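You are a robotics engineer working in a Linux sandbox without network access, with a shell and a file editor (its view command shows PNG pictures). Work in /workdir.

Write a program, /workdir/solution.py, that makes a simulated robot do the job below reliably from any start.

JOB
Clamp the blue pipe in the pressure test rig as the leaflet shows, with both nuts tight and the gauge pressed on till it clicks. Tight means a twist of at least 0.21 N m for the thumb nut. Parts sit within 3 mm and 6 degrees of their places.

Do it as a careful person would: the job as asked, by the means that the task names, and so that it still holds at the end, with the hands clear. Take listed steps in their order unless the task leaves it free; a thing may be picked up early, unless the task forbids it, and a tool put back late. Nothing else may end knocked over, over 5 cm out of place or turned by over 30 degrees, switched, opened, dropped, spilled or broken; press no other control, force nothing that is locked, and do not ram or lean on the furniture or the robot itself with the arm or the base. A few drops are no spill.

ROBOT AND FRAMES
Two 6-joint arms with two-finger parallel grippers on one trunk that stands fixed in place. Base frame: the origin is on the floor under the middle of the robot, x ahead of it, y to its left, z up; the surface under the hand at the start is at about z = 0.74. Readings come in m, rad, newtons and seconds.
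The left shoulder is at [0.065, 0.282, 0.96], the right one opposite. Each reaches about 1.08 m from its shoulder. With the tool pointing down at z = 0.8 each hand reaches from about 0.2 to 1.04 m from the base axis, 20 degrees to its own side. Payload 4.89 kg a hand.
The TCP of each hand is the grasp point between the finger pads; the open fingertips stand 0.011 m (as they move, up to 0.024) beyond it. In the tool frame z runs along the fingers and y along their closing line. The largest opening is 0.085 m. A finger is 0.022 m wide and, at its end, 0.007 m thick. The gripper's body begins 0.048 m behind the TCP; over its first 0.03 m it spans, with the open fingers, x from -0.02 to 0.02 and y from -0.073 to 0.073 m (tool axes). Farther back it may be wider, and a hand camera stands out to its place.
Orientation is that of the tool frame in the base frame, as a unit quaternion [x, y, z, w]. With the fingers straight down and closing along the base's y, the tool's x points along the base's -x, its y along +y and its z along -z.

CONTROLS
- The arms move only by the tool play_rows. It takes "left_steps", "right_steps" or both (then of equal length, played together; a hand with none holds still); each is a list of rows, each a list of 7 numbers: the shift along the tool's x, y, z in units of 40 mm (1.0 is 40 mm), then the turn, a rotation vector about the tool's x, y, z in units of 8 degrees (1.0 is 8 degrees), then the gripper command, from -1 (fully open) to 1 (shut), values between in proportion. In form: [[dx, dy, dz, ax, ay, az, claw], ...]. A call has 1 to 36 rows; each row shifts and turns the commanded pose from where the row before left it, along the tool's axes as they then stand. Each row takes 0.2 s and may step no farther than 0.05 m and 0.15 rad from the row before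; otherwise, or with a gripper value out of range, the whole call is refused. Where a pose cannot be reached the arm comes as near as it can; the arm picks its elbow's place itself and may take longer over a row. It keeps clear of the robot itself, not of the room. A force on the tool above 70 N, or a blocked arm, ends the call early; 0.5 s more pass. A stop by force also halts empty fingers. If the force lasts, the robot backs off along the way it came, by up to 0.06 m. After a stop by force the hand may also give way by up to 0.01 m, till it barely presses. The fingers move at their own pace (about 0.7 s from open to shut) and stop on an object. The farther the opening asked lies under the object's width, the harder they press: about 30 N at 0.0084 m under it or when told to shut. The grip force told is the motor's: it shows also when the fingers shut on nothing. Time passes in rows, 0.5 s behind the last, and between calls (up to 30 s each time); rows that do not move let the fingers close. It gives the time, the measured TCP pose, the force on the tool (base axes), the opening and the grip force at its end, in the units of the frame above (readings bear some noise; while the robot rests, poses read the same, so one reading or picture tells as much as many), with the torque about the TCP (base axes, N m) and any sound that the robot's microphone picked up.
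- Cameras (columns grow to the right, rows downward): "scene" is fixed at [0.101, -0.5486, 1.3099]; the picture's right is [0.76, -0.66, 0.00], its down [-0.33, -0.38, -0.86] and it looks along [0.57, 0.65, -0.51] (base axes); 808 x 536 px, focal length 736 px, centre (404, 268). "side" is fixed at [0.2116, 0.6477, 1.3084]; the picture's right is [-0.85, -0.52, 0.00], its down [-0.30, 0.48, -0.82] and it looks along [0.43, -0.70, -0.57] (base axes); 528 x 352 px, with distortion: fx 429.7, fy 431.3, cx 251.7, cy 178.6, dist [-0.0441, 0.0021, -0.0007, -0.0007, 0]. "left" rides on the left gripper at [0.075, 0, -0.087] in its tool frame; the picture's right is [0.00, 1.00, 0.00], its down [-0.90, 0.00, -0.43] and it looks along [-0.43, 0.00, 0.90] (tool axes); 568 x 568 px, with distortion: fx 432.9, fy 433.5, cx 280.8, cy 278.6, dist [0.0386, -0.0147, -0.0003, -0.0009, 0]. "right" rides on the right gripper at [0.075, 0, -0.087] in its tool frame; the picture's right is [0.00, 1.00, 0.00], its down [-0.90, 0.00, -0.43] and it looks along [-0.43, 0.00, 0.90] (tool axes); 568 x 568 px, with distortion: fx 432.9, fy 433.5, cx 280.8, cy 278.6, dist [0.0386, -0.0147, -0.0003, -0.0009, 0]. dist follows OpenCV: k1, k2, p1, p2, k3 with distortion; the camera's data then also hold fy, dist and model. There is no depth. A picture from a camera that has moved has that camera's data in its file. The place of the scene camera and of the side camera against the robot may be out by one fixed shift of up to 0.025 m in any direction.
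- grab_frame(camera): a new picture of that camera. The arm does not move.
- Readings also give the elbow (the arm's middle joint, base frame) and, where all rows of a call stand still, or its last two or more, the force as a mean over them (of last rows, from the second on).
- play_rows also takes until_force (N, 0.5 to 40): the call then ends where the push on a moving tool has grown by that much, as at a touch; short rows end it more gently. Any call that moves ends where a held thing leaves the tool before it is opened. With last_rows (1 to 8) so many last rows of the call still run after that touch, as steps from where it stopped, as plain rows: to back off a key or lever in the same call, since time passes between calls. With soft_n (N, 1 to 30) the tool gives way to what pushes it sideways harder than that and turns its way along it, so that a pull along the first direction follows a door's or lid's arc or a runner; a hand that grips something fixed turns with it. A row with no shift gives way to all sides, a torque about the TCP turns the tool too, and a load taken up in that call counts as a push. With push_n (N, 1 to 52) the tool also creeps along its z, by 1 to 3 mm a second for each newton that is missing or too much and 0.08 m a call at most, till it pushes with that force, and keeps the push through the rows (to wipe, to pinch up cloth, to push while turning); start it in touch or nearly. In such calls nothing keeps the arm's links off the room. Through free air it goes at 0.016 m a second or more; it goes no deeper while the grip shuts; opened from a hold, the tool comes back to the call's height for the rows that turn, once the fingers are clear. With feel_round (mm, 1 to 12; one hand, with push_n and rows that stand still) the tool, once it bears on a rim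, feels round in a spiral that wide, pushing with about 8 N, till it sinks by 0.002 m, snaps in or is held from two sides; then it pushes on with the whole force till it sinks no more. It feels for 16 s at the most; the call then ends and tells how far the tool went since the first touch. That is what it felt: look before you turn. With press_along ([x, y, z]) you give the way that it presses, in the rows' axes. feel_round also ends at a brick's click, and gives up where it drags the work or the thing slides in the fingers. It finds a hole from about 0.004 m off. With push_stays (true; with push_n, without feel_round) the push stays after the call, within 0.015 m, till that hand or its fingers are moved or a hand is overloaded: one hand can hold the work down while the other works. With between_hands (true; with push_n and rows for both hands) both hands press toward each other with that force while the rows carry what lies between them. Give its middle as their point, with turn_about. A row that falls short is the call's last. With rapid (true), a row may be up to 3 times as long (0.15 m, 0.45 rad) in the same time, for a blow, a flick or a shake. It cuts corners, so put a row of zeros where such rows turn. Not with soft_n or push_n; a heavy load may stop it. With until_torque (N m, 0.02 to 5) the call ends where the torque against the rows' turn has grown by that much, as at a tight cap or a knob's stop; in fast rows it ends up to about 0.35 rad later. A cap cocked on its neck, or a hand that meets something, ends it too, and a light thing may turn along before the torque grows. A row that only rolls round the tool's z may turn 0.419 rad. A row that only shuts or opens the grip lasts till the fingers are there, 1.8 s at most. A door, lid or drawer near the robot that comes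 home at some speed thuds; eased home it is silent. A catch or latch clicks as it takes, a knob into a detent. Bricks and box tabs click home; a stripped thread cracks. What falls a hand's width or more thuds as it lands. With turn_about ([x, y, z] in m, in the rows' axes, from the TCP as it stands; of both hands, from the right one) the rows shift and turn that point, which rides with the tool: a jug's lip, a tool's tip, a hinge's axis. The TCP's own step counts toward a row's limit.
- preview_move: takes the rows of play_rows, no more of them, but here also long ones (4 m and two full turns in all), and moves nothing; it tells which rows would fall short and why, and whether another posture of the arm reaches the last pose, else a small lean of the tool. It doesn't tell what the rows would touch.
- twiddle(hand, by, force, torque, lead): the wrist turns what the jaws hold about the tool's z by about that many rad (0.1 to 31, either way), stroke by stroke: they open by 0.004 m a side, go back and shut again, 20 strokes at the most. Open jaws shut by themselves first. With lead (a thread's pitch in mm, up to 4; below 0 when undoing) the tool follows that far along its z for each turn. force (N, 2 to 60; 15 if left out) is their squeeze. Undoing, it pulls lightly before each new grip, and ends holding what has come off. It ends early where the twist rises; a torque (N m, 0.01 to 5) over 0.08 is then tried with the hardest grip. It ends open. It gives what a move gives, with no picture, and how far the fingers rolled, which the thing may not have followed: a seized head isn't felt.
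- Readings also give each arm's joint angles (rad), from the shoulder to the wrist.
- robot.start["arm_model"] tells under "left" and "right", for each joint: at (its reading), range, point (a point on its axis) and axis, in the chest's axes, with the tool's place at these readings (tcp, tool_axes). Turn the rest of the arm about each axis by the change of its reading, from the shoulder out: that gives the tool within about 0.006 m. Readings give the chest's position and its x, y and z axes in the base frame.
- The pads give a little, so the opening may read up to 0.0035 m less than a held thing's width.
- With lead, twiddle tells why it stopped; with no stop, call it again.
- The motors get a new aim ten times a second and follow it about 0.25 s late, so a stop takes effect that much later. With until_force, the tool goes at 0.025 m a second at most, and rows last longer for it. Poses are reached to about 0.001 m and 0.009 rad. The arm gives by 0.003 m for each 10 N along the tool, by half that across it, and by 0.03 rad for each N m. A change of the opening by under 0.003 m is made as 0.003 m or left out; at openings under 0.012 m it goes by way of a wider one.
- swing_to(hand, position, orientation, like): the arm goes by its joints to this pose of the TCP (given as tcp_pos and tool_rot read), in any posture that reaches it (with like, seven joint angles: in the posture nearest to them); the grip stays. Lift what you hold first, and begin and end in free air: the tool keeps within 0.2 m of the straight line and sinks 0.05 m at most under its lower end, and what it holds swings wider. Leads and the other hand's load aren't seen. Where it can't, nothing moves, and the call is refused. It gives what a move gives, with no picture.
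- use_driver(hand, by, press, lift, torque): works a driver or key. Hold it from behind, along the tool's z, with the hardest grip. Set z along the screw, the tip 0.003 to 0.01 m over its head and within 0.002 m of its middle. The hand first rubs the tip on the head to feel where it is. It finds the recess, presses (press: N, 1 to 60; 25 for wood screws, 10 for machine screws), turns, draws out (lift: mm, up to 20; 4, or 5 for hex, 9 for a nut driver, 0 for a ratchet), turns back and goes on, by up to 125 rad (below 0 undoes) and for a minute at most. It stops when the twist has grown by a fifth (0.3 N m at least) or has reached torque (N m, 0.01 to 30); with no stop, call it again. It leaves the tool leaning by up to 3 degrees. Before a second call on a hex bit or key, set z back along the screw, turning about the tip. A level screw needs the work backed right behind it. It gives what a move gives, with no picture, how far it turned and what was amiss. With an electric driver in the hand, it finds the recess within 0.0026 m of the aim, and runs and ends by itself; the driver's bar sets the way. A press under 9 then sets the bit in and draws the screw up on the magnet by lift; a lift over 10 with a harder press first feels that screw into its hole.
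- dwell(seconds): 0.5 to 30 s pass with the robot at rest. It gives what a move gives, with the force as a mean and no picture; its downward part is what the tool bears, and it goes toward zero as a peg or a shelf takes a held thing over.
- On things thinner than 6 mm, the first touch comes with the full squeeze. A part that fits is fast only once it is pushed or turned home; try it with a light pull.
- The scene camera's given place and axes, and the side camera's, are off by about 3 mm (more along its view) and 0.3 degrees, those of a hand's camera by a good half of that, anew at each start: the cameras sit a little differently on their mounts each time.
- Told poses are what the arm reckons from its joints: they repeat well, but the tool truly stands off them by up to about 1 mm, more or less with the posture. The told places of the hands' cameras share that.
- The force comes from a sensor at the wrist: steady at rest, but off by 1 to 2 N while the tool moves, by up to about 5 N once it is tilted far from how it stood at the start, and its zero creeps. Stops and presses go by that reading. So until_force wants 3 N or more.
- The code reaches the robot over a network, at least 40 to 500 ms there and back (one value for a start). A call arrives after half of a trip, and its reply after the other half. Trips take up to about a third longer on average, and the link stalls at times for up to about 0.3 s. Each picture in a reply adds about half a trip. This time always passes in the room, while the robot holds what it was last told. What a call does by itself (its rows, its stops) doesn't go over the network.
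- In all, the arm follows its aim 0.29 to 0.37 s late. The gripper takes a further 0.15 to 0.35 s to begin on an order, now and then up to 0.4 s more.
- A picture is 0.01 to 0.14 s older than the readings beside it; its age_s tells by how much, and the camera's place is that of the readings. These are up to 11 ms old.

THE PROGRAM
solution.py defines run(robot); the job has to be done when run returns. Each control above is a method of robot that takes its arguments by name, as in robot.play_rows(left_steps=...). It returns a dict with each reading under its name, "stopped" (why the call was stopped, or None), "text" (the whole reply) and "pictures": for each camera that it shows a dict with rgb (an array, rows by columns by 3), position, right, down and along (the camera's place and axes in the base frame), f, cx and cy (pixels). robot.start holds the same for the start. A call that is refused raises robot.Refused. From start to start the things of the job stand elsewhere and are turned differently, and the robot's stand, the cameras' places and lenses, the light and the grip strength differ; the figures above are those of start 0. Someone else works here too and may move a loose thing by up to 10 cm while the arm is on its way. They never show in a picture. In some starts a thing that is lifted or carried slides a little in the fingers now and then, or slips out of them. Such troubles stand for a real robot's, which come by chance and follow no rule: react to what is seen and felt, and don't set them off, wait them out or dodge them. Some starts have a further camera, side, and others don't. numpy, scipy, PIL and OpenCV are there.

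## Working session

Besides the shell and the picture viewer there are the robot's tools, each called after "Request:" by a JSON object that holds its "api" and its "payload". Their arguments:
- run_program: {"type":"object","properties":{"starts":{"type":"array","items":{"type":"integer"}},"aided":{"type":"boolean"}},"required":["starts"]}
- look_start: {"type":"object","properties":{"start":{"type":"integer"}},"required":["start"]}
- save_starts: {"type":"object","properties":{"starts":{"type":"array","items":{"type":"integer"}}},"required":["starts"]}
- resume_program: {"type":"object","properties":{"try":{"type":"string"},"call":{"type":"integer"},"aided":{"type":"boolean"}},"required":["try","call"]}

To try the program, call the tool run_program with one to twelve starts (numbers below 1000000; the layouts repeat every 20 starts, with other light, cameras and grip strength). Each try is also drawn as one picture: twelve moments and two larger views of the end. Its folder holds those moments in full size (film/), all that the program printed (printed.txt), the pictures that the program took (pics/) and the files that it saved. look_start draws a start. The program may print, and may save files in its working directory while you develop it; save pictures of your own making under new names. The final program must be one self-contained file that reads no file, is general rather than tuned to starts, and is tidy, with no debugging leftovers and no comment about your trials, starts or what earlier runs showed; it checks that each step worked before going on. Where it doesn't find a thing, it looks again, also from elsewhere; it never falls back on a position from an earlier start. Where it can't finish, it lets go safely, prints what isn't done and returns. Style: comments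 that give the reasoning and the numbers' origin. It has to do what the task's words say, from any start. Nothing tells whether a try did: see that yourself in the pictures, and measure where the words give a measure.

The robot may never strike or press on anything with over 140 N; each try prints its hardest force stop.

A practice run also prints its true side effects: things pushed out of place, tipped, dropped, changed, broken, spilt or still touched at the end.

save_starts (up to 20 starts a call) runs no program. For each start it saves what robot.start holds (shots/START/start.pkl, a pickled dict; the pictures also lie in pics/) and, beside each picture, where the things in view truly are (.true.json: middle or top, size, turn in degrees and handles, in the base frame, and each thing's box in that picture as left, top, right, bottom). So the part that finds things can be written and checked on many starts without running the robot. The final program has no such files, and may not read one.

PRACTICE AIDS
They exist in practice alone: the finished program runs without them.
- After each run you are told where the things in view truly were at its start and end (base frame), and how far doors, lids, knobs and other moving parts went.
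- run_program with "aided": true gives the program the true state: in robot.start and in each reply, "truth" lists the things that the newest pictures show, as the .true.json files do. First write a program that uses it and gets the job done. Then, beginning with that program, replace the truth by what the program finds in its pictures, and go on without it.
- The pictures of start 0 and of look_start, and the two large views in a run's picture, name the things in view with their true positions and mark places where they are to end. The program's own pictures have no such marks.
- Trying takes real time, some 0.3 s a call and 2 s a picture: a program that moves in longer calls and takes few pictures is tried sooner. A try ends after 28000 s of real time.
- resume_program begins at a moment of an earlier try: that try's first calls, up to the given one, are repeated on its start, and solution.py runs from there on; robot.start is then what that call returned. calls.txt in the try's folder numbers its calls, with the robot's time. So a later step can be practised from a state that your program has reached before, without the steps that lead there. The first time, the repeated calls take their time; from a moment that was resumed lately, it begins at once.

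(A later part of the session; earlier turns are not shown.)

```bash
cd /workdir; cat src/c_vision.py; cat src/z_debug.py; cat dev/v1.py dev/mkresume.py dev/lg.py
```

```text
# Each paint's hue as it reads in pictures whose table is made grey: (red - green, blue - green) over brightness.
HUES = {RED: (0.72, -0.03), BLUE: (-0.16, 0.27), BRASS: (0.21, -0.43)}
BORDER = 8  # pixels at a picture's rim, which undoing the distortion leaves blank or smeared


def ramp(value, low, high):
    """A soft threshold: 0 at `low`, 1 at `high`."""
    return np.clip((value - low) / (high - low), 0, 1)


def best_of(entries):
    """Of (thing, quality) pairs, the best."""
    return max(entries, key=lambda entry: entry[1], default=(None, 0.0))


class View:
    """A hand camera's picture, freed of distortion and sorted into colours."""

    def __init__(self, picture, hand, frame, opening):
        self.hand, self.frame, self.fingers = hand, frame, fingers(opening)
        self.focal = np.array([picture["f"], picture["fy"]])
        self.centre = np.array([picture["cx"], picture["cy"]])
        lens = np.vstack([np.c_[np.diag(self.focal), self.centre], (0, 0, 1)])
        rgb = cv2.undistort(picture["rgb"], lens, np.array(picture["dist"], float)).astype(np.float32)
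        self.size = np.array(rgb.shape[1::-1])
        # Most bright, greyish pixels are table. Dividing by them takes out the light and the camera's colour cast.
        pixels = rgb[::4, ::4].reshape(-1, 3)
        bright = pixels.max(axis=1)
        greyish = (np.ptp(pixels, axis=1) < 0.25 * bright) & (bright > 0.5 * np.percentile(bright, 90))
        self.rgb = cv2.GaussianBlur(rgb / np.median(pixels[greyish], axis=0), (0, 0), 0.8)
        bright = self.rgb.max(axis=2)
        hue = (self.rgb[..., [0, 2]] - self.rgb[..., [1]]) / (bright[..., None] + 0.1)
        # `looks` says from 0 to 1 whether a pixel has a colour; `tints` keeps the shades, so thin edges show in it.
        # The ramps lie about half way between the table (no hue, brightness 1) and the paint, rubber or dial.
        self.looks, self.tints = np.zeros((2, ANY + 1, *bright.shape), np.float32)
        for colour, (a, b) in HUES.items():
            share = (hue[..., 0] * a + hue[..., 1] * b) / (a * a + b * b)
            astray = abs(hue[..., 0] * b - hue[..., 1] * a) / (a * a + b * b)
            self.tints[colour] = share * ramp(astray, 0.4, 0.22)
            self.looks[colour] = ramp(self.tints[colour], 0.3, 0.6)
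        neutral = ramp(np.hypot(hue[..., 0], hue[..., 1]), 0.2, 0.1)
        self.tints[WHITE] = np.log(bright + 0.1)
        self.tints[DARK] = -self.tints[WHITE]
        self.looks[DARK] = neutral * ramp(bright, 0.55, 0.38)
        self.looks[WHITE] = neutral * ramp(bright, 0.6, 1.1)
        around = cv2.medianBlur(np.clip(100 * bright[::8, ::8], 0, 255).astype(np.uint8), 21)
        around = cv2.resize(around, bright.shape[::-1]) / 100
        self.looks[PLAIN] = (neutral - self.looks[DARK]) * ramp(bright / (around + 0.01), 1.25, 1.1)
        self.looks[METAL] = neutral - 0.5 * self.looks[DARK]

    @property
    def camera(self):
        return self.frame @ self.hand.mount

    @property
    def eye(self):
        return self.camera[:3, 3]

    def project(self, points):
        """Pixels and depths of points in the base frame."""
        local = carry(np.linalg.inv(self.camera), points)
        return local[..., :2] / np.maximum(local[..., 2:], 0.01) * self.focal + self.centre, local[..., 2]

    def rays(self, pixels):
        return np.c_[(pixels - self.centre) / self.focal, np.ones(len(pixels))] @ self.camera[:3, :3].T

    def inside(self, pixels):
        return np.all((pixels >= BORDER) & (pixels < self.size - BORDER), axis=-1)

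    def expect(self, things, pixels):
        """Depth and colour that the fingers and these things should give at these pixels."""
        rays = self.rays(pixels)
        depth, colour = cast(self.fingers, self.frame[None], self.eye, rays)
        for thing in things:
            reach, paint = cast(thing.solids, thing.frame[None], self.eye, rays)
            depth, colour = np.minimum(reach, depth), np.where(reach < depth, paint, colour)
        return depth[0], colour[0]

    def window(self, middle, radius, count):
        """A grid of about count x count pixels over a ball, set askew so that no straight edge falls between rows."""
        pixel, depth = self.project(middle)
        steps = np.linspace(-1, 1, count)
        grid = np.stack(np.meshgrid(steps, steps), axis=2).reshape(-1, 2) @ pose(yaw=0.3)[:2, :2]
        grid = grid[np.hypot(*grid.T) < 1]
        pixels = np.rint(pixel + grid * self.focal * 1.2 * radius / max(depth, radius)).astype(int)
        return pixels[self.inside(pixels)]

    def patches(self, kind, others):
        """Middles of the patches of this kind's colour that the known things don't account for."""
        colours, _, radius = MARKS[kind]
        mask = self.looks[colours, ::2, ::2].max(axis=0) - self.looks[PLAIN, ::2, ::2] > 0.4
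        mask = cv2.morphologyEx(mask.astype(np.uint8), cv2.MORPH_OPEN, np.ones((2, 2)))
        pixels = 2 * np.argwhere(mask)[:, ::-1]
        known = np.zeros_like(mask)
        known[mask > 0] = np.isin(self.expect(others, pixels)[1], [*colours, ANY]) | ~self.inside(pixels)
        mask[cv2.dilate(known, np.ones((5, 5))) > 0] = 0
        _, _, stats, middles = cv2.connectedComponentsWithStats(mask)
        depths = (TABLE - self.eye[2]) / np.minimum(self.rays(2 * middles[1:])[:, 2], -0.2)
        sizes = 4 * stats[1:, cv2.CC_STAT_AREA] * (depths / self.focal[0]) ** 2 / (np.pi * (radius * MM) ** 2)
        # Most of a patch may be hidden, and one that is high up looks far bigger than it is.
        return [2 * middle for middle, size in zip(middles[1:], sizes) if 0.12 < size < 12]

    def edges(self, thing, others, span):
        """Pair points on the thing's visible edges with the picture's edges up to `span` pixels to either side.

        Gives the points, the edges' normals in the picture, the pixels found and how sure each is."""
        pitch = max(1.5 * MM, 6 * np.linalg.norm(thing.frame[:3, 3] - self.eye) / self.focal[0])
        eye = carry(np.linalg.inv(thing.frame), self.eye)
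        local, ways = (np.vstack(part) for part in zip(*(solid.outline(eye, pitch) for solid in thing.solids)))
        pixels, depth = self.project(carry(thing.frame, local))
        normals = (self.project(carry(thing.frame, local + 0.1 * MM * ways))[0] - pixels)[:, ::-1] * (1, -1)
        normals /= np.linalg.norm(normals, axis=1, keepdims=True) + 1e-9
        sides = [self.expect([thing, *others], pixels + sign * normals) for sign in (-1, 1)]
        # A surface that tells nothing, like the leaflet's print, still does as a background well behind the edge.
        (depth_a, colour_a), (depth_b, colour_b) = [
            (reach, np.where((colour == ANY) & (reach > depth + 0.015), PLAIN, colour)) for reach, colour in sides]
        keep = (self.inside(pixels) & (depth > 0.03) & (np.maximum(depth_a, depth_b) > depth - 1.5 * MM)
                & (colour_a != colour_b) & (colour_a != ANY) & (colour_b != ANY))
        # The edge is told by the nearer side's colour, unless that is bare metal.
        by_a = np.where(depth_a < depth_b, ~np.isin(colour_a, (METAL, PLAIN)), np.isin(colour_b, (METAL, PLAIN)))
        telling = np.where(by_a, colour_a, colour_b)
        normals = np.where(by_a[:, None], normals, -normals)[keep]
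        local, pixels, telling = local[keep], pixels[keep], telling[keep]
        # Across the edge, take the steepest step at which that colour ends, rather a near one than a far one.
        steps = np.arange(-span - 2, span + 2.1, 0.5)
        x, y = np.moveaxis(pixels[:, None] + steps[:, None] * normals[:, None], 2, 0)
        rgb = np.stack([map_coordinates(self.rgb[..., k], [y, x], order=1, mode="nearest") for k in range(3)], axis=2)
        tint = map_coordinates(self.tints, [telling[:, None] + 0 * x, y, x], order=1, mode="nearest")
        slope = np.linalg.norm(rgb[:, 5:-3] - rgb[:, 3:-5], axis=2)
        ends = ramp(np.maximum(tint[:, :-8], tint[:, 2:-6]) - np.minimum(tint[:, 6:-2], tint[:, 8:]), 0.08, 0.35)
        ends[np.isin(telling, (METAL, PLAIN))] = 0.7
        steps = steps[4:-4]
        peak = (slope[:, 1:-1] >= slope[:, :-2]) & (slope[:, 1:-1] > slope[:, 2:])
        best = 1 + np.argmax(peak * (slope * ends / (1 + (steps / span) ** 2))[:, 1:-1], axis=1)
        rows = np.arange(len(best))
        before, top, after = (slope[rows, best + k] for k in (-1, 0, 1))
        vertex = 0.25 * (before - after) / np.minimum(before - 2 * top + after, -1e-6)  # of a parabola through these
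        offset = steps[best] + np.clip(vertex, -0.25, 0.25)
        sure = peak[rows, best - 1] * ends[rows, best] * ramp(top, 0.01, 0.04)  # grain alone makes steps of 0.01
        return local, normals, pixels + offset[:, None] * normals, sure


def freedom(shift=(0, 0, 0), turn=(0, 0, 0), axes=np.eye(3)):
    """How far a fit may shift (mm) and turn (degrees) a pose along these axes: one twist to a column."""
    return np.kron(np.eye(2), axes) * np.r_[np.multiply(shift, MM), np.radians(turn)]


ON_TABLE = freedom((10, 10, 0), (0, 0, 10))
FIXED = freedom()


def fit(thing, views, others, free=ON_TABLE, spans=(8, 4, 3), mounting=FIXED):
    """Move a thing till its edges lie on the pictures' edges, looking for them within ever fewer pixels.

    This is least squares in which far misses count less and less. The camera's mount is fitted along with the
    thing, as far as `mounting` lets it shift and turn about the TCP."""
    hand, start, mount = views[0].hand, thing.frame, views[0].hand.mount
    amounts = np.zeros(12)
    for span in spans:
        pairs = [view.edges(thing, others, span) for view in views]
        sure = np.concatenate([pair[3] for pair in pairs])
        if len(sure) < 6:
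            break
        for softness in np.geomspace(span / 2, max(0.7, span / 5), 4):
            misses, slopes = [], []
            for view, (local, normals, found, _) in zip(views, pairs):
                points = carry(thing.frame, local)
                pixels, depth = view.project(points)
                misses.append(np.sum((found - pixels) * normals, axis=1))
                pull = np.c_[normals * view.focal, -np.sum(normals * (pixels - view.centre), axis=1)] / depth[:, None]
                pull = pull @ view.camera[:3, :3].T
                axes = view.frame[:3, :3]
                slopes.append(np.c_[np.c_[pull, np.cross(points - thing.frame[:3, 3], pull)] @ free,
                                    -np.c_[pull @ axes, np.cross(points - view.frame[:3, 3], pull) @ axes] @ mounting])
            miss, slope = np.concatenate(misses), np.vstack(slopes)
            weight = sure / (1 + (miss / softness) ** 2) ** 2
            amounts += np.linalg.solve(slope.T * weight @ slope + np.eye(12), slope.T @ (weight * miss) - amounts)
            thing = thing.at(twisted(start, free @ amounts[:6]))
            hand.mount = twisted(np.eye(4), mounting @ amounts[6:]) @ mount
    return thing


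def bounds(thing):
    """Middle and radius of a ball round the thing's coloured solids."""
    _, height, radius = MARKS[thing.kind]
    return carry(thing.frame, np.array([0, 0, height * MM])), max(1.7 * radius, 20 if thing.kind == "nut" else 40) * MM


def quality(thing, view, others):
    """From 0 to 1: the share of the thing's edges that show, times the share of its paint that does."""
    local, normals, found, sure = view.edges(thing, others, 3)
    pixels, depth = view.project(carry(thing.frame, local))
    # An edge may miss by the blur (0.8 pixels) and by what the shapes leave out (0.4 mm).
    edges = (sure > 0.3) & (np.linalg.norm(found - pixels, axis=1) < 0.8 + 0.4 * MM * view.focal[0] / depth)
    pixels = view.window(*bounds(thing), 70)
    depth, colour = cast(thing.solids, thing.frame[None], view.eye, view.rays(pixels))
    own = (depth[0] < view.expect(others, pixels)[0]) & np.isin(colour[0], MARKS[thing.kind][0])
    paint = view.looks[colour[0], pixels[:, 1], pixels[:, 0]][own]
    return edges.sum() / (len(edges) + 4) * paint.sum() / (len(paint) + 4)


def search(kind, view, pixel, views, others, fallen):
    """Poses in which a thing, spotted at this pixel, best accounts for the colours round it. Best first.

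    Random poses are scored, and the best tenth is scattered again, ever more finely. A fallen thing may lie
    any way up, on the table or on what is known behind the pixel."""
    random = np.random.default_rng(0)
    count = 400 if fallen else 60
    mark = np.array([0, 0, MARKS[kind][1] * MM])
    ray = view.rays(pixel[None])[0]
    turns = Rotation.from_euler("ZY", np.c_[random.uniform(-np.pi, np.pi, count), np.zeros(count)])
    if kind == "leaflet":
        turns = Rotation.from_euler("ZY", np.c_[random.normal(0, 0.2, count), np.full(count, -np.pi / 3)])
    grounds = np.full(count, TABLE)
    if fallen:
        turns = Rotation.from_euler("ZY", np.c_[random.uniform(-np.pi, np.pi, count), random.uniform(0, np.pi, count)])
        turns = turns * Rotation.from_euler("Z", random.uniform(-np.pi, np.pi, (count, 1)))
        behind = view.expect(others, pixel[None])[0][0]
        grounds[::2] = max(TABLE, view.eye[2] + behind * ray[2])

    def lowest(turns):
        return (turns.as_matrix()[:, 2] @ SKINS[kind].T).min(axis=1)

    heights = grounds + turns.apply(mark)[:, 2] - lowest(turns)
    marks = view.eye + np.outer((heights - view.eye[2]) / ray[2], ray)
    radius = bounds(Thing(kind, pose()))[1]
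    samples = []
    for other in views:
        pixels = other.window(marks.mean(axis=0), 1.3 * radius + np.ptp(marks[:, 2]) / 3, 46)
        depth, colour = other.expect(others, pixels)
        looks = other.looks[:, pixels[:, 1], pixels[:, 0]]
        gain = (looks - looks[colour, np.arange(len(pixels))]) * (colour != ANY)
        gain[ANY] = 0
        samples.append((other.eye, other.rays(pixels), depth, gain))
    for spread in np.geomspace(0.3, 0.03, 7 if fallen else 5):
        fresh = np.arange(count)[:, None] >= count // 10
        marks = marks + random.normal(0, spread * MARKS[kind][2] * MM, (count, 3)) * fresh
        turns = Rotation.from_rotvec(random.normal(0, spread, (count, 3)) * (fallen, fallen, 1) * fresh) * turns
        frames = np.tile(np.eye(4), (count, 1, 1))
        frames[:, :3, :3] = turns.as_matrix()
        frames[:, :3, 3] = np.c_[(marks - turns.apply(mark))[:, :2], grounds - lowest(turns)]
        scores = np.zeros(count)
        for eye, rays, depth, gain in samples:
            reach, colour = cast(SHAPES[kind], frames, eye, rays)
            scores += np.sum(gain[colour, np.arange(len(rays))] * (reach < depth), axis=1)
        order = np.argsort(-scores)
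        kept = np.tile(order[:count // 10], 10)
        marks, turns, grounds = marks[kept], turns[kept], grounds[kept]
    return frames[order]


def showing(views, point):
    """The views that show a point past the fingers, those that have it nearest their free middle first."""
    ranked = []
    for view in views:
        pixel, depth = view.project(point)
        if depth > 0.05 and view.inside(pixel) and np.isinf(view.expect([], pixel[None])[0][0]):
            ranked.append((depth * (1 + np.linalg.norm(pixel / view.size - (0.5, 0.35))), view))
    return [view for _, view in sorted(ranked, key=lambda entry: entry[0])]


def is_level(thing):
    return abs(thing.frame[2, 2]) > 0.9999


def levelled(thing, flipped, ground):
    """The thing about its middle turned upright, or upside down, and set on the table."""
    upright = thing.at(pose((*thing.middle[:2], ground), np.arctan2(thing.frame[1, 0], thing.frame[0, 0])))
    return upright.turned_over() if flipped else upright


def ground_under(thing, others):
    """Height of the table or of the known thing that lies under this one's middle."""
    down = np.array([[0, 0.01, -1]])  # a cylinder can't be met by a ray exactly along its axis
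    drops = [cast(other.solids, other.frame[None], thing.middle, down)[0].item() for other in others]
    return max([TABLE] + [thing.middle[2] - drop for drop in drops if drop > 0])


def judge(thing, views, others):
    """Quality of a match over the views that frame the thing, each allowed the little by which the arm is off."""
    skin = thing.skin
    skin = skin[np.linalg.norm(skin - bounds(thing)[0], axis=1) < 1.1 * bounds(thing)[1]]
    framed = np.array([ramp(view.inside(view.project(skin)[0]).mean(), 0.3, 0.8) for view in views])
    qualities = [quality(fit(thing, [view], others, freedom((0.3, 0.3, 0.3)), (3,)), view, others) for view in views]
    return framed @ qualities / max(1, framed.sum())


def collar_up(nut, view):
    """Whether a nut that was fitted upright is upside down: its outline is the same, but its top is no even face.

    Along a radius, grain makes the brightness waver by 1 or 2 %. The collar makes it 4 % from 0.33 m and 11 % from
    0.15 m, so the limit is half of that, by distance."""
    radii = np.arange(5.5, 12, 0.5)
    angles = np.radians(np.arange(0, 360, 6))[:, None]
    face = np.stack(np.broadcast_arrays(radii * np.cos(angles), radii * np.sin(angles), 14.5), axis=2) * MM
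    x, y = np.moveaxis(view.project(carry(nut.frame, face))[0], 2, 0)
    bright = map_coordinates(view.rgb.sum(axis=2), [y, x], order=1, mode="nearest")
    bright = bright.reshape(12, 5, -1).mean(axis=1)
    wavering = detrend(np.log(bright + 0.01)).std(axis=1)
    return np.median(wavering) * np.linalg.norm(nut.middle - view.eye) > 0.007


def either_way_up(thing, views, others):
    """A level thing fitted upright or upside down, whichever suits, and its quality."""
    ground = thing.skin[:, 2].min()
    levels = [fit(levelled(thing, flipped, ground), views, others, spans=(12, 6, 3, 3))
              for flipped in ((False,) if thing.kind in TWO_WAY else (False, True))]
    if thing.kind == "nut":
        levels = [levels[round(np.mean([collar_up(levels[0], view) for view in views]))]]
    return best_of((level, judge(level, views, others)) for level in levels)


def match(kind, view, pixel, views, others, fallen):
    """The best pose of a thing spotted at a pixel, and its quality."""
    frames = search(kind, view, pixel, views[:2], others, fallen)
    if not fallen:
        thing = fit(Thing(kind, frames[0]), views, others, spans=(6, 3))
        return thing, judge(thing, views, others)
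    distinct = []
    for frame in frames[:100]:
        if len(distinct) < 4 and all(frame[:3, 2] @ other[:3, 2] < 0.9 for other in distinct):
            distinct.append(frame)
    tilted = [fit(Thing(kind, frame), views, others, freedom((5, 5, 1), (8, 8, 8)), (8, 5, 3)) for frame in distinct]
    thing, score = best_of((thing, judge(thing, views, others)) for thing in tilted)
    grounds = {round(carry(frames[0], SKINS[kind])[:, 2].min(), 3), round(ground_under(thing, others), 3)}
    level, level_score = best_of(either_way_up(levelled(thing, False, ground), views, others) for ground in grounds)
    # Any dark streak looks like a ring seen edge on; but a ring that isn't flat or on its rim leans on something.
    if kind == "ring" and abs(thing.frame[2, 2]) > 0.15:
        if cKDTree(skin_of(others)).query(thing.skin)[0].min() > 0.012:
            return level, level_score
    # A free pose always fits a little better than a level one, the more so the less it differs from it.
    if level_score > score - (0.3 if abs(thing.frame[2, 2]) > 0.985 else 0.12):
        return level, level_score
    if kind in TWO_WAY and thing.frame[2, 2] < 0:
        thing = thing.turned_over()
    return thing, score


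def find(kind, views, others, fallen=False):
    """Matches for a kind of thing among all that the known things leave unexplained, each with its quality."""
    height = TABLE + (44 if kind == "leaflet" else MARKS[kind][1]) * MM
    tried = []
    for view in views:
        for pixel in view.patches(kind, others):
            ray = view.rays(pixel[None])[0]
            spot = view.eye + ray * (height - view.eye[2]) / ray[2]
            if not (0.15 < spot[0] < 1.1 and abs(spot[1]) < 0.68 and ray[2] < 0):  # off the table or out of reach
                continue
            if any(np.linalg.norm(spot - other) < max(0.4 * MARKS[kind][2], 6) * MM for other in tried):
                continue
            tried.append(spot)
            yield match(kind, view, pixel, showing(views, spot)[:3] or [view], others, fallen)


def caught(thing, views, others):
    """The best match for a part that is on its seat or has caught up to 32 mm over it, and its quality."""
    raised = [thing.at(shifted(thing.frame, (0, 0, rise * MM))) for rise in range(0, 33, 8)]
    fits = [fit(guess, views, others, freedom((3, 3, 5), (8, 8, 1)), (10, 6, 4, 3)) for guess in raised]
    return best_of((found, judge(found, views, others)) for found in fits)


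def in_fingers(thing, view, others):
    """A held thing fitted where it was, or where it may have slid or swung to between the pads, and its quality.

    One picture tells a shift better than a swing, so a swing has to earn its place: 0.015 of quality a degree."""
    axes = view.frame[:3, :3]
    pads = view.frame @ pose((0, 0, -15 * MM))
    best = (thing, 0.0)
    for swing, x, z in product((0, -12, 12, -25, 25), (0, -6, 6), (0, -7, 7)):
        if best[1] > min(0.65, 0.9 - 0.015 * abs(swing)):
            break
        start = pads @ pose((x * MM, 0, z * MM), 0, np.radians(swing)) @ np.linalg.inv(pads) @ thing.frame
        free = freedom((3, 0.5, 3), (0, 0.1 * abs(swing), 0), axes)
        found = fit(thing.at(start), [view], others, free, (10, 6, 3, 3))
        swung = np.degrees(tilt_of(np.linalg.inv(thing.frame) @ found.frame))
        best = best_of([best, (found, quality(found, view, others) - 0.015 * swung)])
    return best


# ---- development only ----
import pickle, sys, time, builtins, traceback
_LOGF, _N, JOB = [], [0], [None]
def log(*a):
    if not _LOGF: _LOGF.append(open('log.txt', 'w'))
    builtins.print(*a, file=_LOGF[0], flush=True)
def print(*a):
    log(*a); builtins.print(*a)
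def _stack(skip=2, n=3):
    f = sys._getframe(skip); names = []
    while f and len(names) < n:
        if not f.f_code.co_name.startswith(('_', '<')): names.append(f.f_code.co_name)
        f = f.f_back
    return '<'.join(names)
def _fmt(F): return f'{F[:3, 3].round(4)} yaw {np.degrees(yaw_of(F)):.0f} tilt {np.degrees(tilt_of(F)):.1f}'
def _patch(cls, name):
    def deco(fn):
        old = getattr(cls, name)
        setattr(cls, name, lambda self, *a, **k: fn(old, self, *a, **k))
    return deco
@_patch(Hand, '_call')
def _call(old, hd, control, **k):
    old(hd, control, **k); hand = hd; r = hand.reply; h = hand.side
    extra = [l[:110] for l in r['text'].split('\n') if not l.startswith(('t:', 'left_', 'right_', 'chest', 'left joints', 'right joints'))]
    _N.append(0)
    log(f"      #{len(_N) - 1} {r['t']:6.1f} {h[0]} {_stack()} {_fmt(hand.measured())} F {r[h+'_force']} Tz {r[h+'_wrist_torque'][2]} w {r[h+'_grip_width']} {r[h+'_finger_force']}", *extra)
@_patch(Hand, 'look')
def _look(old, hand):
    r = hand.robot.grab_frame(camera=hand.side); job = JOB[0]; n = _N[0]; _N[0] += 1; _N.append(0)
    tag = _stack(2, 2).replace('<', '-')
    d = dict(n=n, tag=tag, side=hand.side, pic=r['pictures'][hand.side], truth=r.get('truth'), frame=hand.measured(), opening=hand.read('grip_width'),
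             things={k: (t.kind, t.frame.copy()) for k, t in job.things.items()}, fitted={k: (t.kind, t.frame.copy()) for k, t in job.fitted.items()},
             load=hand.load and (hand.load.kind, hand.load.frame.copy()), mount=hand.mount.copy())
    pickle.dump(d, open(f's{n:03d}_{tag}.pkl', 'wb'))
    log(f'   picture {n} {tag}')
    return View(d['pic'], hand, d['frame'], d['opening'])
@_patch(Job, '__init__')
def _init(old, job, robot):
    old(job, robot); JOB[0] = job
_Q = [0]
_quality = quality
def quality(*a):
    _Q[0] = _quality(*a); return _Q[0]
_find = find
def find(kind, views, others, fallen=False):
    t0 = time.process_time(); all_ = list(_find(kind, views, others, fallen)); t, q = best_of(all_)
    log(f'  FIND {kind} q {q:.2f}', t and _fmt(t.frame), f'{time.process_time() - t0:.0f}s', len(all_)); return all_
_caught = caught
def caught(*a):
    t, q = _caught(*a); print(f'  CAUGHT {t.kind} q {q:.2f}', _fmt(t.frame)); return t, q
_in_fingers = in_fingers
def in_fingers(thing, view, others):
    t, q = _in_fingers(thing, view, others); D = np.linalg.inv(view.frame)
    log(f'  HELD {thing.kind} q {q:.2f} was {_quality(thing, view, others):.2f}', (((D @ t.frame) - (D @ thing.frame))[:3, 3] / MM).round(1), f'{np.degrees(pitch_of(D @ t.frame) - pitch_of(D @ thing.frame)):.1f}'); return t, q
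@_patch(Job, 'follow_load')
def _follow(old, job, hand, view):
    before = hand.load; r = old(job, hand, view)
    if hand.load is not before: print('  SLID', before.kind, ((hand.load.frame - before.frame)[:3, 3] / MM).round(1), round(np.degrees(pitch_of(hand.load.frame) - pitch_of(before.frame)), 1))
    return r
@_patch(Bench, 'confirm')
def _confirm(old, job, name, view):
    before = job.things[name]; r = old(job, name, view)
    log(f'  CONFIRM {name} {r} q {_Q[0]:.2f}', _fmt(job.things[name].frame), ((job.things[name].frame - before.frame)[:3, 3] / MM).round(1)); return r
@_patch(Job, 'sight_rig')
def _sight(old, job, view, name):
    before = job.seat(name); old(job, view, name)
    log(f'  SIGHT {name} q {_Q[0]:.2f}', ((job.seat(name) - before)[:3, 3] / MM).round(1), _fmt(job.seat(name)))
@_patch(Job, 'plan')
def _plan(old, job, name):
    hand, grip, direct = old(job, name); F = grip.thing.frame @ grip.skew @ grip.hold
    (log if direct else print)(f'PLAN {name} {hand.side} direct {direct} thing tilt {np.degrees(tilt_of(grip.thing.frame)):.0f} hand {_fmt(F)} pitch {np.degrees(pitch_of(F)):.0f} opening {grip.opening:.3f} room {hand.clearance(F, grip.opening, job.points(name)):.3f} bonus {grip.bonus:.3f}')
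    return hand, grip, direct
@_patch(Job, 'lower')
def _lower(old, job, hand, goal, force):
    r = old(job, hand, goal, force); (print if r > .002 else log)(f'  LOWER {hand.load.kind} left {r / MM:.1f}'); return r
@_patch(Job, 'turn_nut')
def _turn(old, job, name, most, torque):
    r = old(job, name, most, torque); log(f'  TURN {name} {torque} {r[0]:.1f} {r[1]}'); _T.append(f"{name[-1]}:{r[0]:.1f}{'!' if r[1] else ''}"); return r
_T = []
_run = run
def run(robot):
    try: _run(robot)
    except Exception: print(traceback.format_exc()[-700:])
    print('turns', *_T, f'cpu {time.process_time():.0f}')
exec(open('/workdir/dev/v0.py').read())
def snap(run, n): return load(glob.glob(f'/workdir/runs/{run}/s{n:03d}_*.pkl')[0])
def sview(d):
    h = H(); h.mount = d['mount']; return View(d['pic'], h, d['frame'], d['opening'])
def known(d):
    T = {k: Thing(*v) for k, v in d['things'].items()}
    if 'base' in T: T.update({k: Thing(v[0], T['base'].frame @ v[1]) for k, v in d['fitted'].items()})
    if d['load']: T['load'] = Thing(d['load'][0], d['frame'] @ d['load'][1])
    return T
def tile(run, n, name, crop=400, scale=2):
    d = snap(run, n); T = known(d); v = sview(d)
    if name not in T: return label(cv2.resize(d['pic']['rgb'], (crop, crop)), f'{n} {d["tag"]}')
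    return label(draw(v, [T[name]], [t for k, t in T.items() if k != name], crop=crop, scale=scale), f'{n} {name} {d["tag"]}')
"""python3 dev/mkresume.py RUN SNAP FIRST_STEP LAST_STEP [extra.py] -> debug solution that starts from the state of that snapshot"""
import sys, pickle, glob, subprocess, numpy as np
run, n, a, b = sys.argv[1], int(sys.argv[2]), int(sys.argv[3]), int(sys.argv[4])
fs = sorted(glob.glob(f'/workdir/runs/{run}/s[0-9]*.pkl')); d = pickle.load(open([f for f in fs if f.split('/')[-1].startswith(f's{n:03d}_')][0], 'rb'))
mounts, base = {}, {}
for f in fs[:n + 1]:
    e = pickle.load(open(f, 'rb')); mounts[e['side']] = (e['mount'].tolist(), mounts.get(e['side'], (0, 0))[1] + ('use' in e['tag']))
L = lambda T: {k: (v[0], v[1].tolist()) for k, v in T.items()}
open('/workdir/src/z_state.py', 'w').write(f'''
_STATE = {dict(things=L(d['things']), fitted=L(d['fitted']), mounts=mounts, side=d['side'])!r}
_jinit = Job.__init__
def _resume(job, robot):
    robot.start.setdefault("chest position", [0, 0, .96])
    robot.start.setdefault("arm_model", dict(left=dict(point=[[.06, .42, 0]]), right=dict(point=[[.06, -.42, 0]])))
    _jinit(job, robot)
    job.things = {{k: Thing(v[0], np.array(v[1])) for k, v in _STATE['things'].items()}}
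    job.fitted = {{k: Thing(v[0], np.array(v[1])) for k, v in _STATE['fitted'].items()}}
    for h in job.hands:
        h.mount = np.array(_STATE['mounts'][h.side][0]); h.calibrated = _STATE['mounts'][h.side][1] >= 3
        if h.side == _STATE['side']: job.active = h
Job.__init__ = _resume
_steps = Job.steps
Job.steps = lambda job: list(_steps(job))[{a}:{b} + 1]
''')
subprocess.run(['/workdir/build.sh', 'z_debug.py', 'z_state.py'] + sys.argv[5:])
print(list(d['things']), list(d['fitted']), d['side'], {k: v[1] for k, v in mounts.items()})
"""python3 dev/lg.py RUN FROM_PATTERN [N] [truth name]: compact log with the truth at each picture"""
import sys, re, pickle, glob
run, pat = sys.argv[1], sys.argv[2]; N = int(sys.argv[3]); nm = sys.argv[4] if len(sys.argv) > 4 else None; mode = sys.argv[5] if len(sys.argv) > 5 else ''
L = open(f'/workdir/runs/{run}/log.txt').read().split('\n'); i = next(k for k, l in enumerate(L) if re.search(pat, l)); c = 0
for l in L[i:]:
    if '<travel' in l and 'stopped' not in l or (mode == 'q' and l.startswith('      #') and 'stopped' not in l): continue
    m = re.match(r'   picture (\d+)', l)
    if m and nm:
        d = pickle.load(open(glob.glob(f'/workdir/runs/{run}/s{int(m[1]):03d}_*')[0], 'rb'))
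        l += ' ' + ' '.join(f"{t['centre']} t{t['tilt']}" for t in d['truth'] or [] if nm in t['name'])
    l = re.sub(r'stopped in row (\d+) \(\w+ hand\): ', r'STOP\1 ', l).replace('the force on the tool changed by as much as was asked', 'force').split('; the commanded')[0]
    print(re.sub(r' +', ' ', l)[:190]); c += 1
    if c >= N: break
```

```bash
cd /workdir; ls runs | tail -20; ls runs/036_start68; ls runs/036_start68/pics | head -60; sed -n 45,130p runs/036_start68/calls.txt | cut -c1-260
```

```text
033_start9
034_start0
034_start2
034_start3
034_start4
034_start7
034_start8
035_start8
036_start60
036_start61
036_start62
036_start63
036_start64
036_start65
036_start66
036_start67
036_start68
036_start69
037_start60
037_start68
calls.txt
film
film.png
pics
printed.txt
solution.py
000_left.json
000_left.png
000_right.json
000_right.png
000_scene.json
000_scene.png
000_side.json
000_side.png
003_left.json
003_left.png
006_left.json
006_left.png
008_left.json
008_left.png
009_left.json
009_left.png
013_right.json
013_right.png
015_right.json
015_right.png
018_right.json
018_right.png
019_right.json
019_right.png
022_right.json
022_right.png
024_right.json
024_right.png
027_right.json
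027_right.png
029_right.json
029_right.png
032_right.json
032_right.png
034_right.json
034_right.png
037_right.json
037_right.png
041_left.json
041_left.png
043_left.json
043_left.png
046_left.json
046_left.png
048_left.json
048_left.png
051_left.json
051_left.png
056_left.json
056_left.png
059_left.json
059_left.png
066_left.json
066_left.png
070_left.json
070_left.png
080_left.json
080_left.png
091_left.json
091_left.png
45 85.5 s grab_frame
46 86.7 s play_rows
47 88.4 s play_rows
48 88.5 s grab_frame
49 90.1 s play_rows
50 91.1 s play_rows
51 93.6 s play_rows
52 96.9 s play_rows
53 97.1 s grab_frame
54 98.5 s play_rows
55 105.0 s play_rows
56 105.1 s grab_frame
57 106.3 s play_rows
58 107.4 s play_rows
59 108.4 s play_rows
60 109.9 s play_rows
61 111.6 s play_rows
62 113.0 s play_rows
63 114.1 s play_rows
64 115.5 s play_rows
65 115.6 s grab_frame
66 124.8 s play_rows
67 126.3 s play_rows
68 127.7 s play_rows
69 129.1 s play_rows
70 130.2 s play_rows
71 131.6 s play_rows
72 133.8 s play_rows
73 135.1 s play_rows
74 135.2 s grab_frame
75 136.7 s play_rows
76 143.1 s play_rows
77 143.3 s grab_frame
78 144.5 s play_rows
79 145.5 s play_rows
80 146.6 s play_rows
81 148.1 s play_rows
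82 149.8 s play_rows
83 151.3 s play_rows
84 152.3 s play_rows
85 153.7 s play_rows
86 153.8 s grab_frame
87 163.5 s play_rows
88 165.0 s play_rows
89 166.5 s play_rows
90 167.9 s play_rows
91 169.0 s play_rows
92 170.4 s play_rows
93 172.7 s play_rows
94 174.0 s play_rows
95 174.1 s grab_frame
96 175.6 s play_rows
97 182.0 s play_rows
98 182.2 s grab_frame
99 183.4 s play_rows
100 184.4 s play_rows
101 185.5 s play_rows
102 186.9 s play_rows
103 188.3 s play_rows
104 189.8 s play_rows
105 190.9 s play_rows
106 192.3 s play_rows
107 192.4 s grab_frame
108 199.2 s play_rows
109 200.6 s play_rows
110 202.0 s play_rows
111 203.5 s play_rows
112 204.5 s play_rows
113 206.0 s play_rows
114 207.0 s play_rows
115 209.2 s play_rows
116 212.7 s play_rows
117 215.0 s play_rows
118 215.2 s grab_frame
119 216.6 s play_rows
120 218.2 s play_rows
121 219.9 s play_rows
122 221.6 s play_rows
123 223.2 s play_rows
124 224.3 s play_rows
125 226.6 s play_rows
126 229.0 s play_rows
127 229.1 s grab_frame
128 230.5 s play_rows
129 232.2 s play_rows
130 233.8 s play_rows
```

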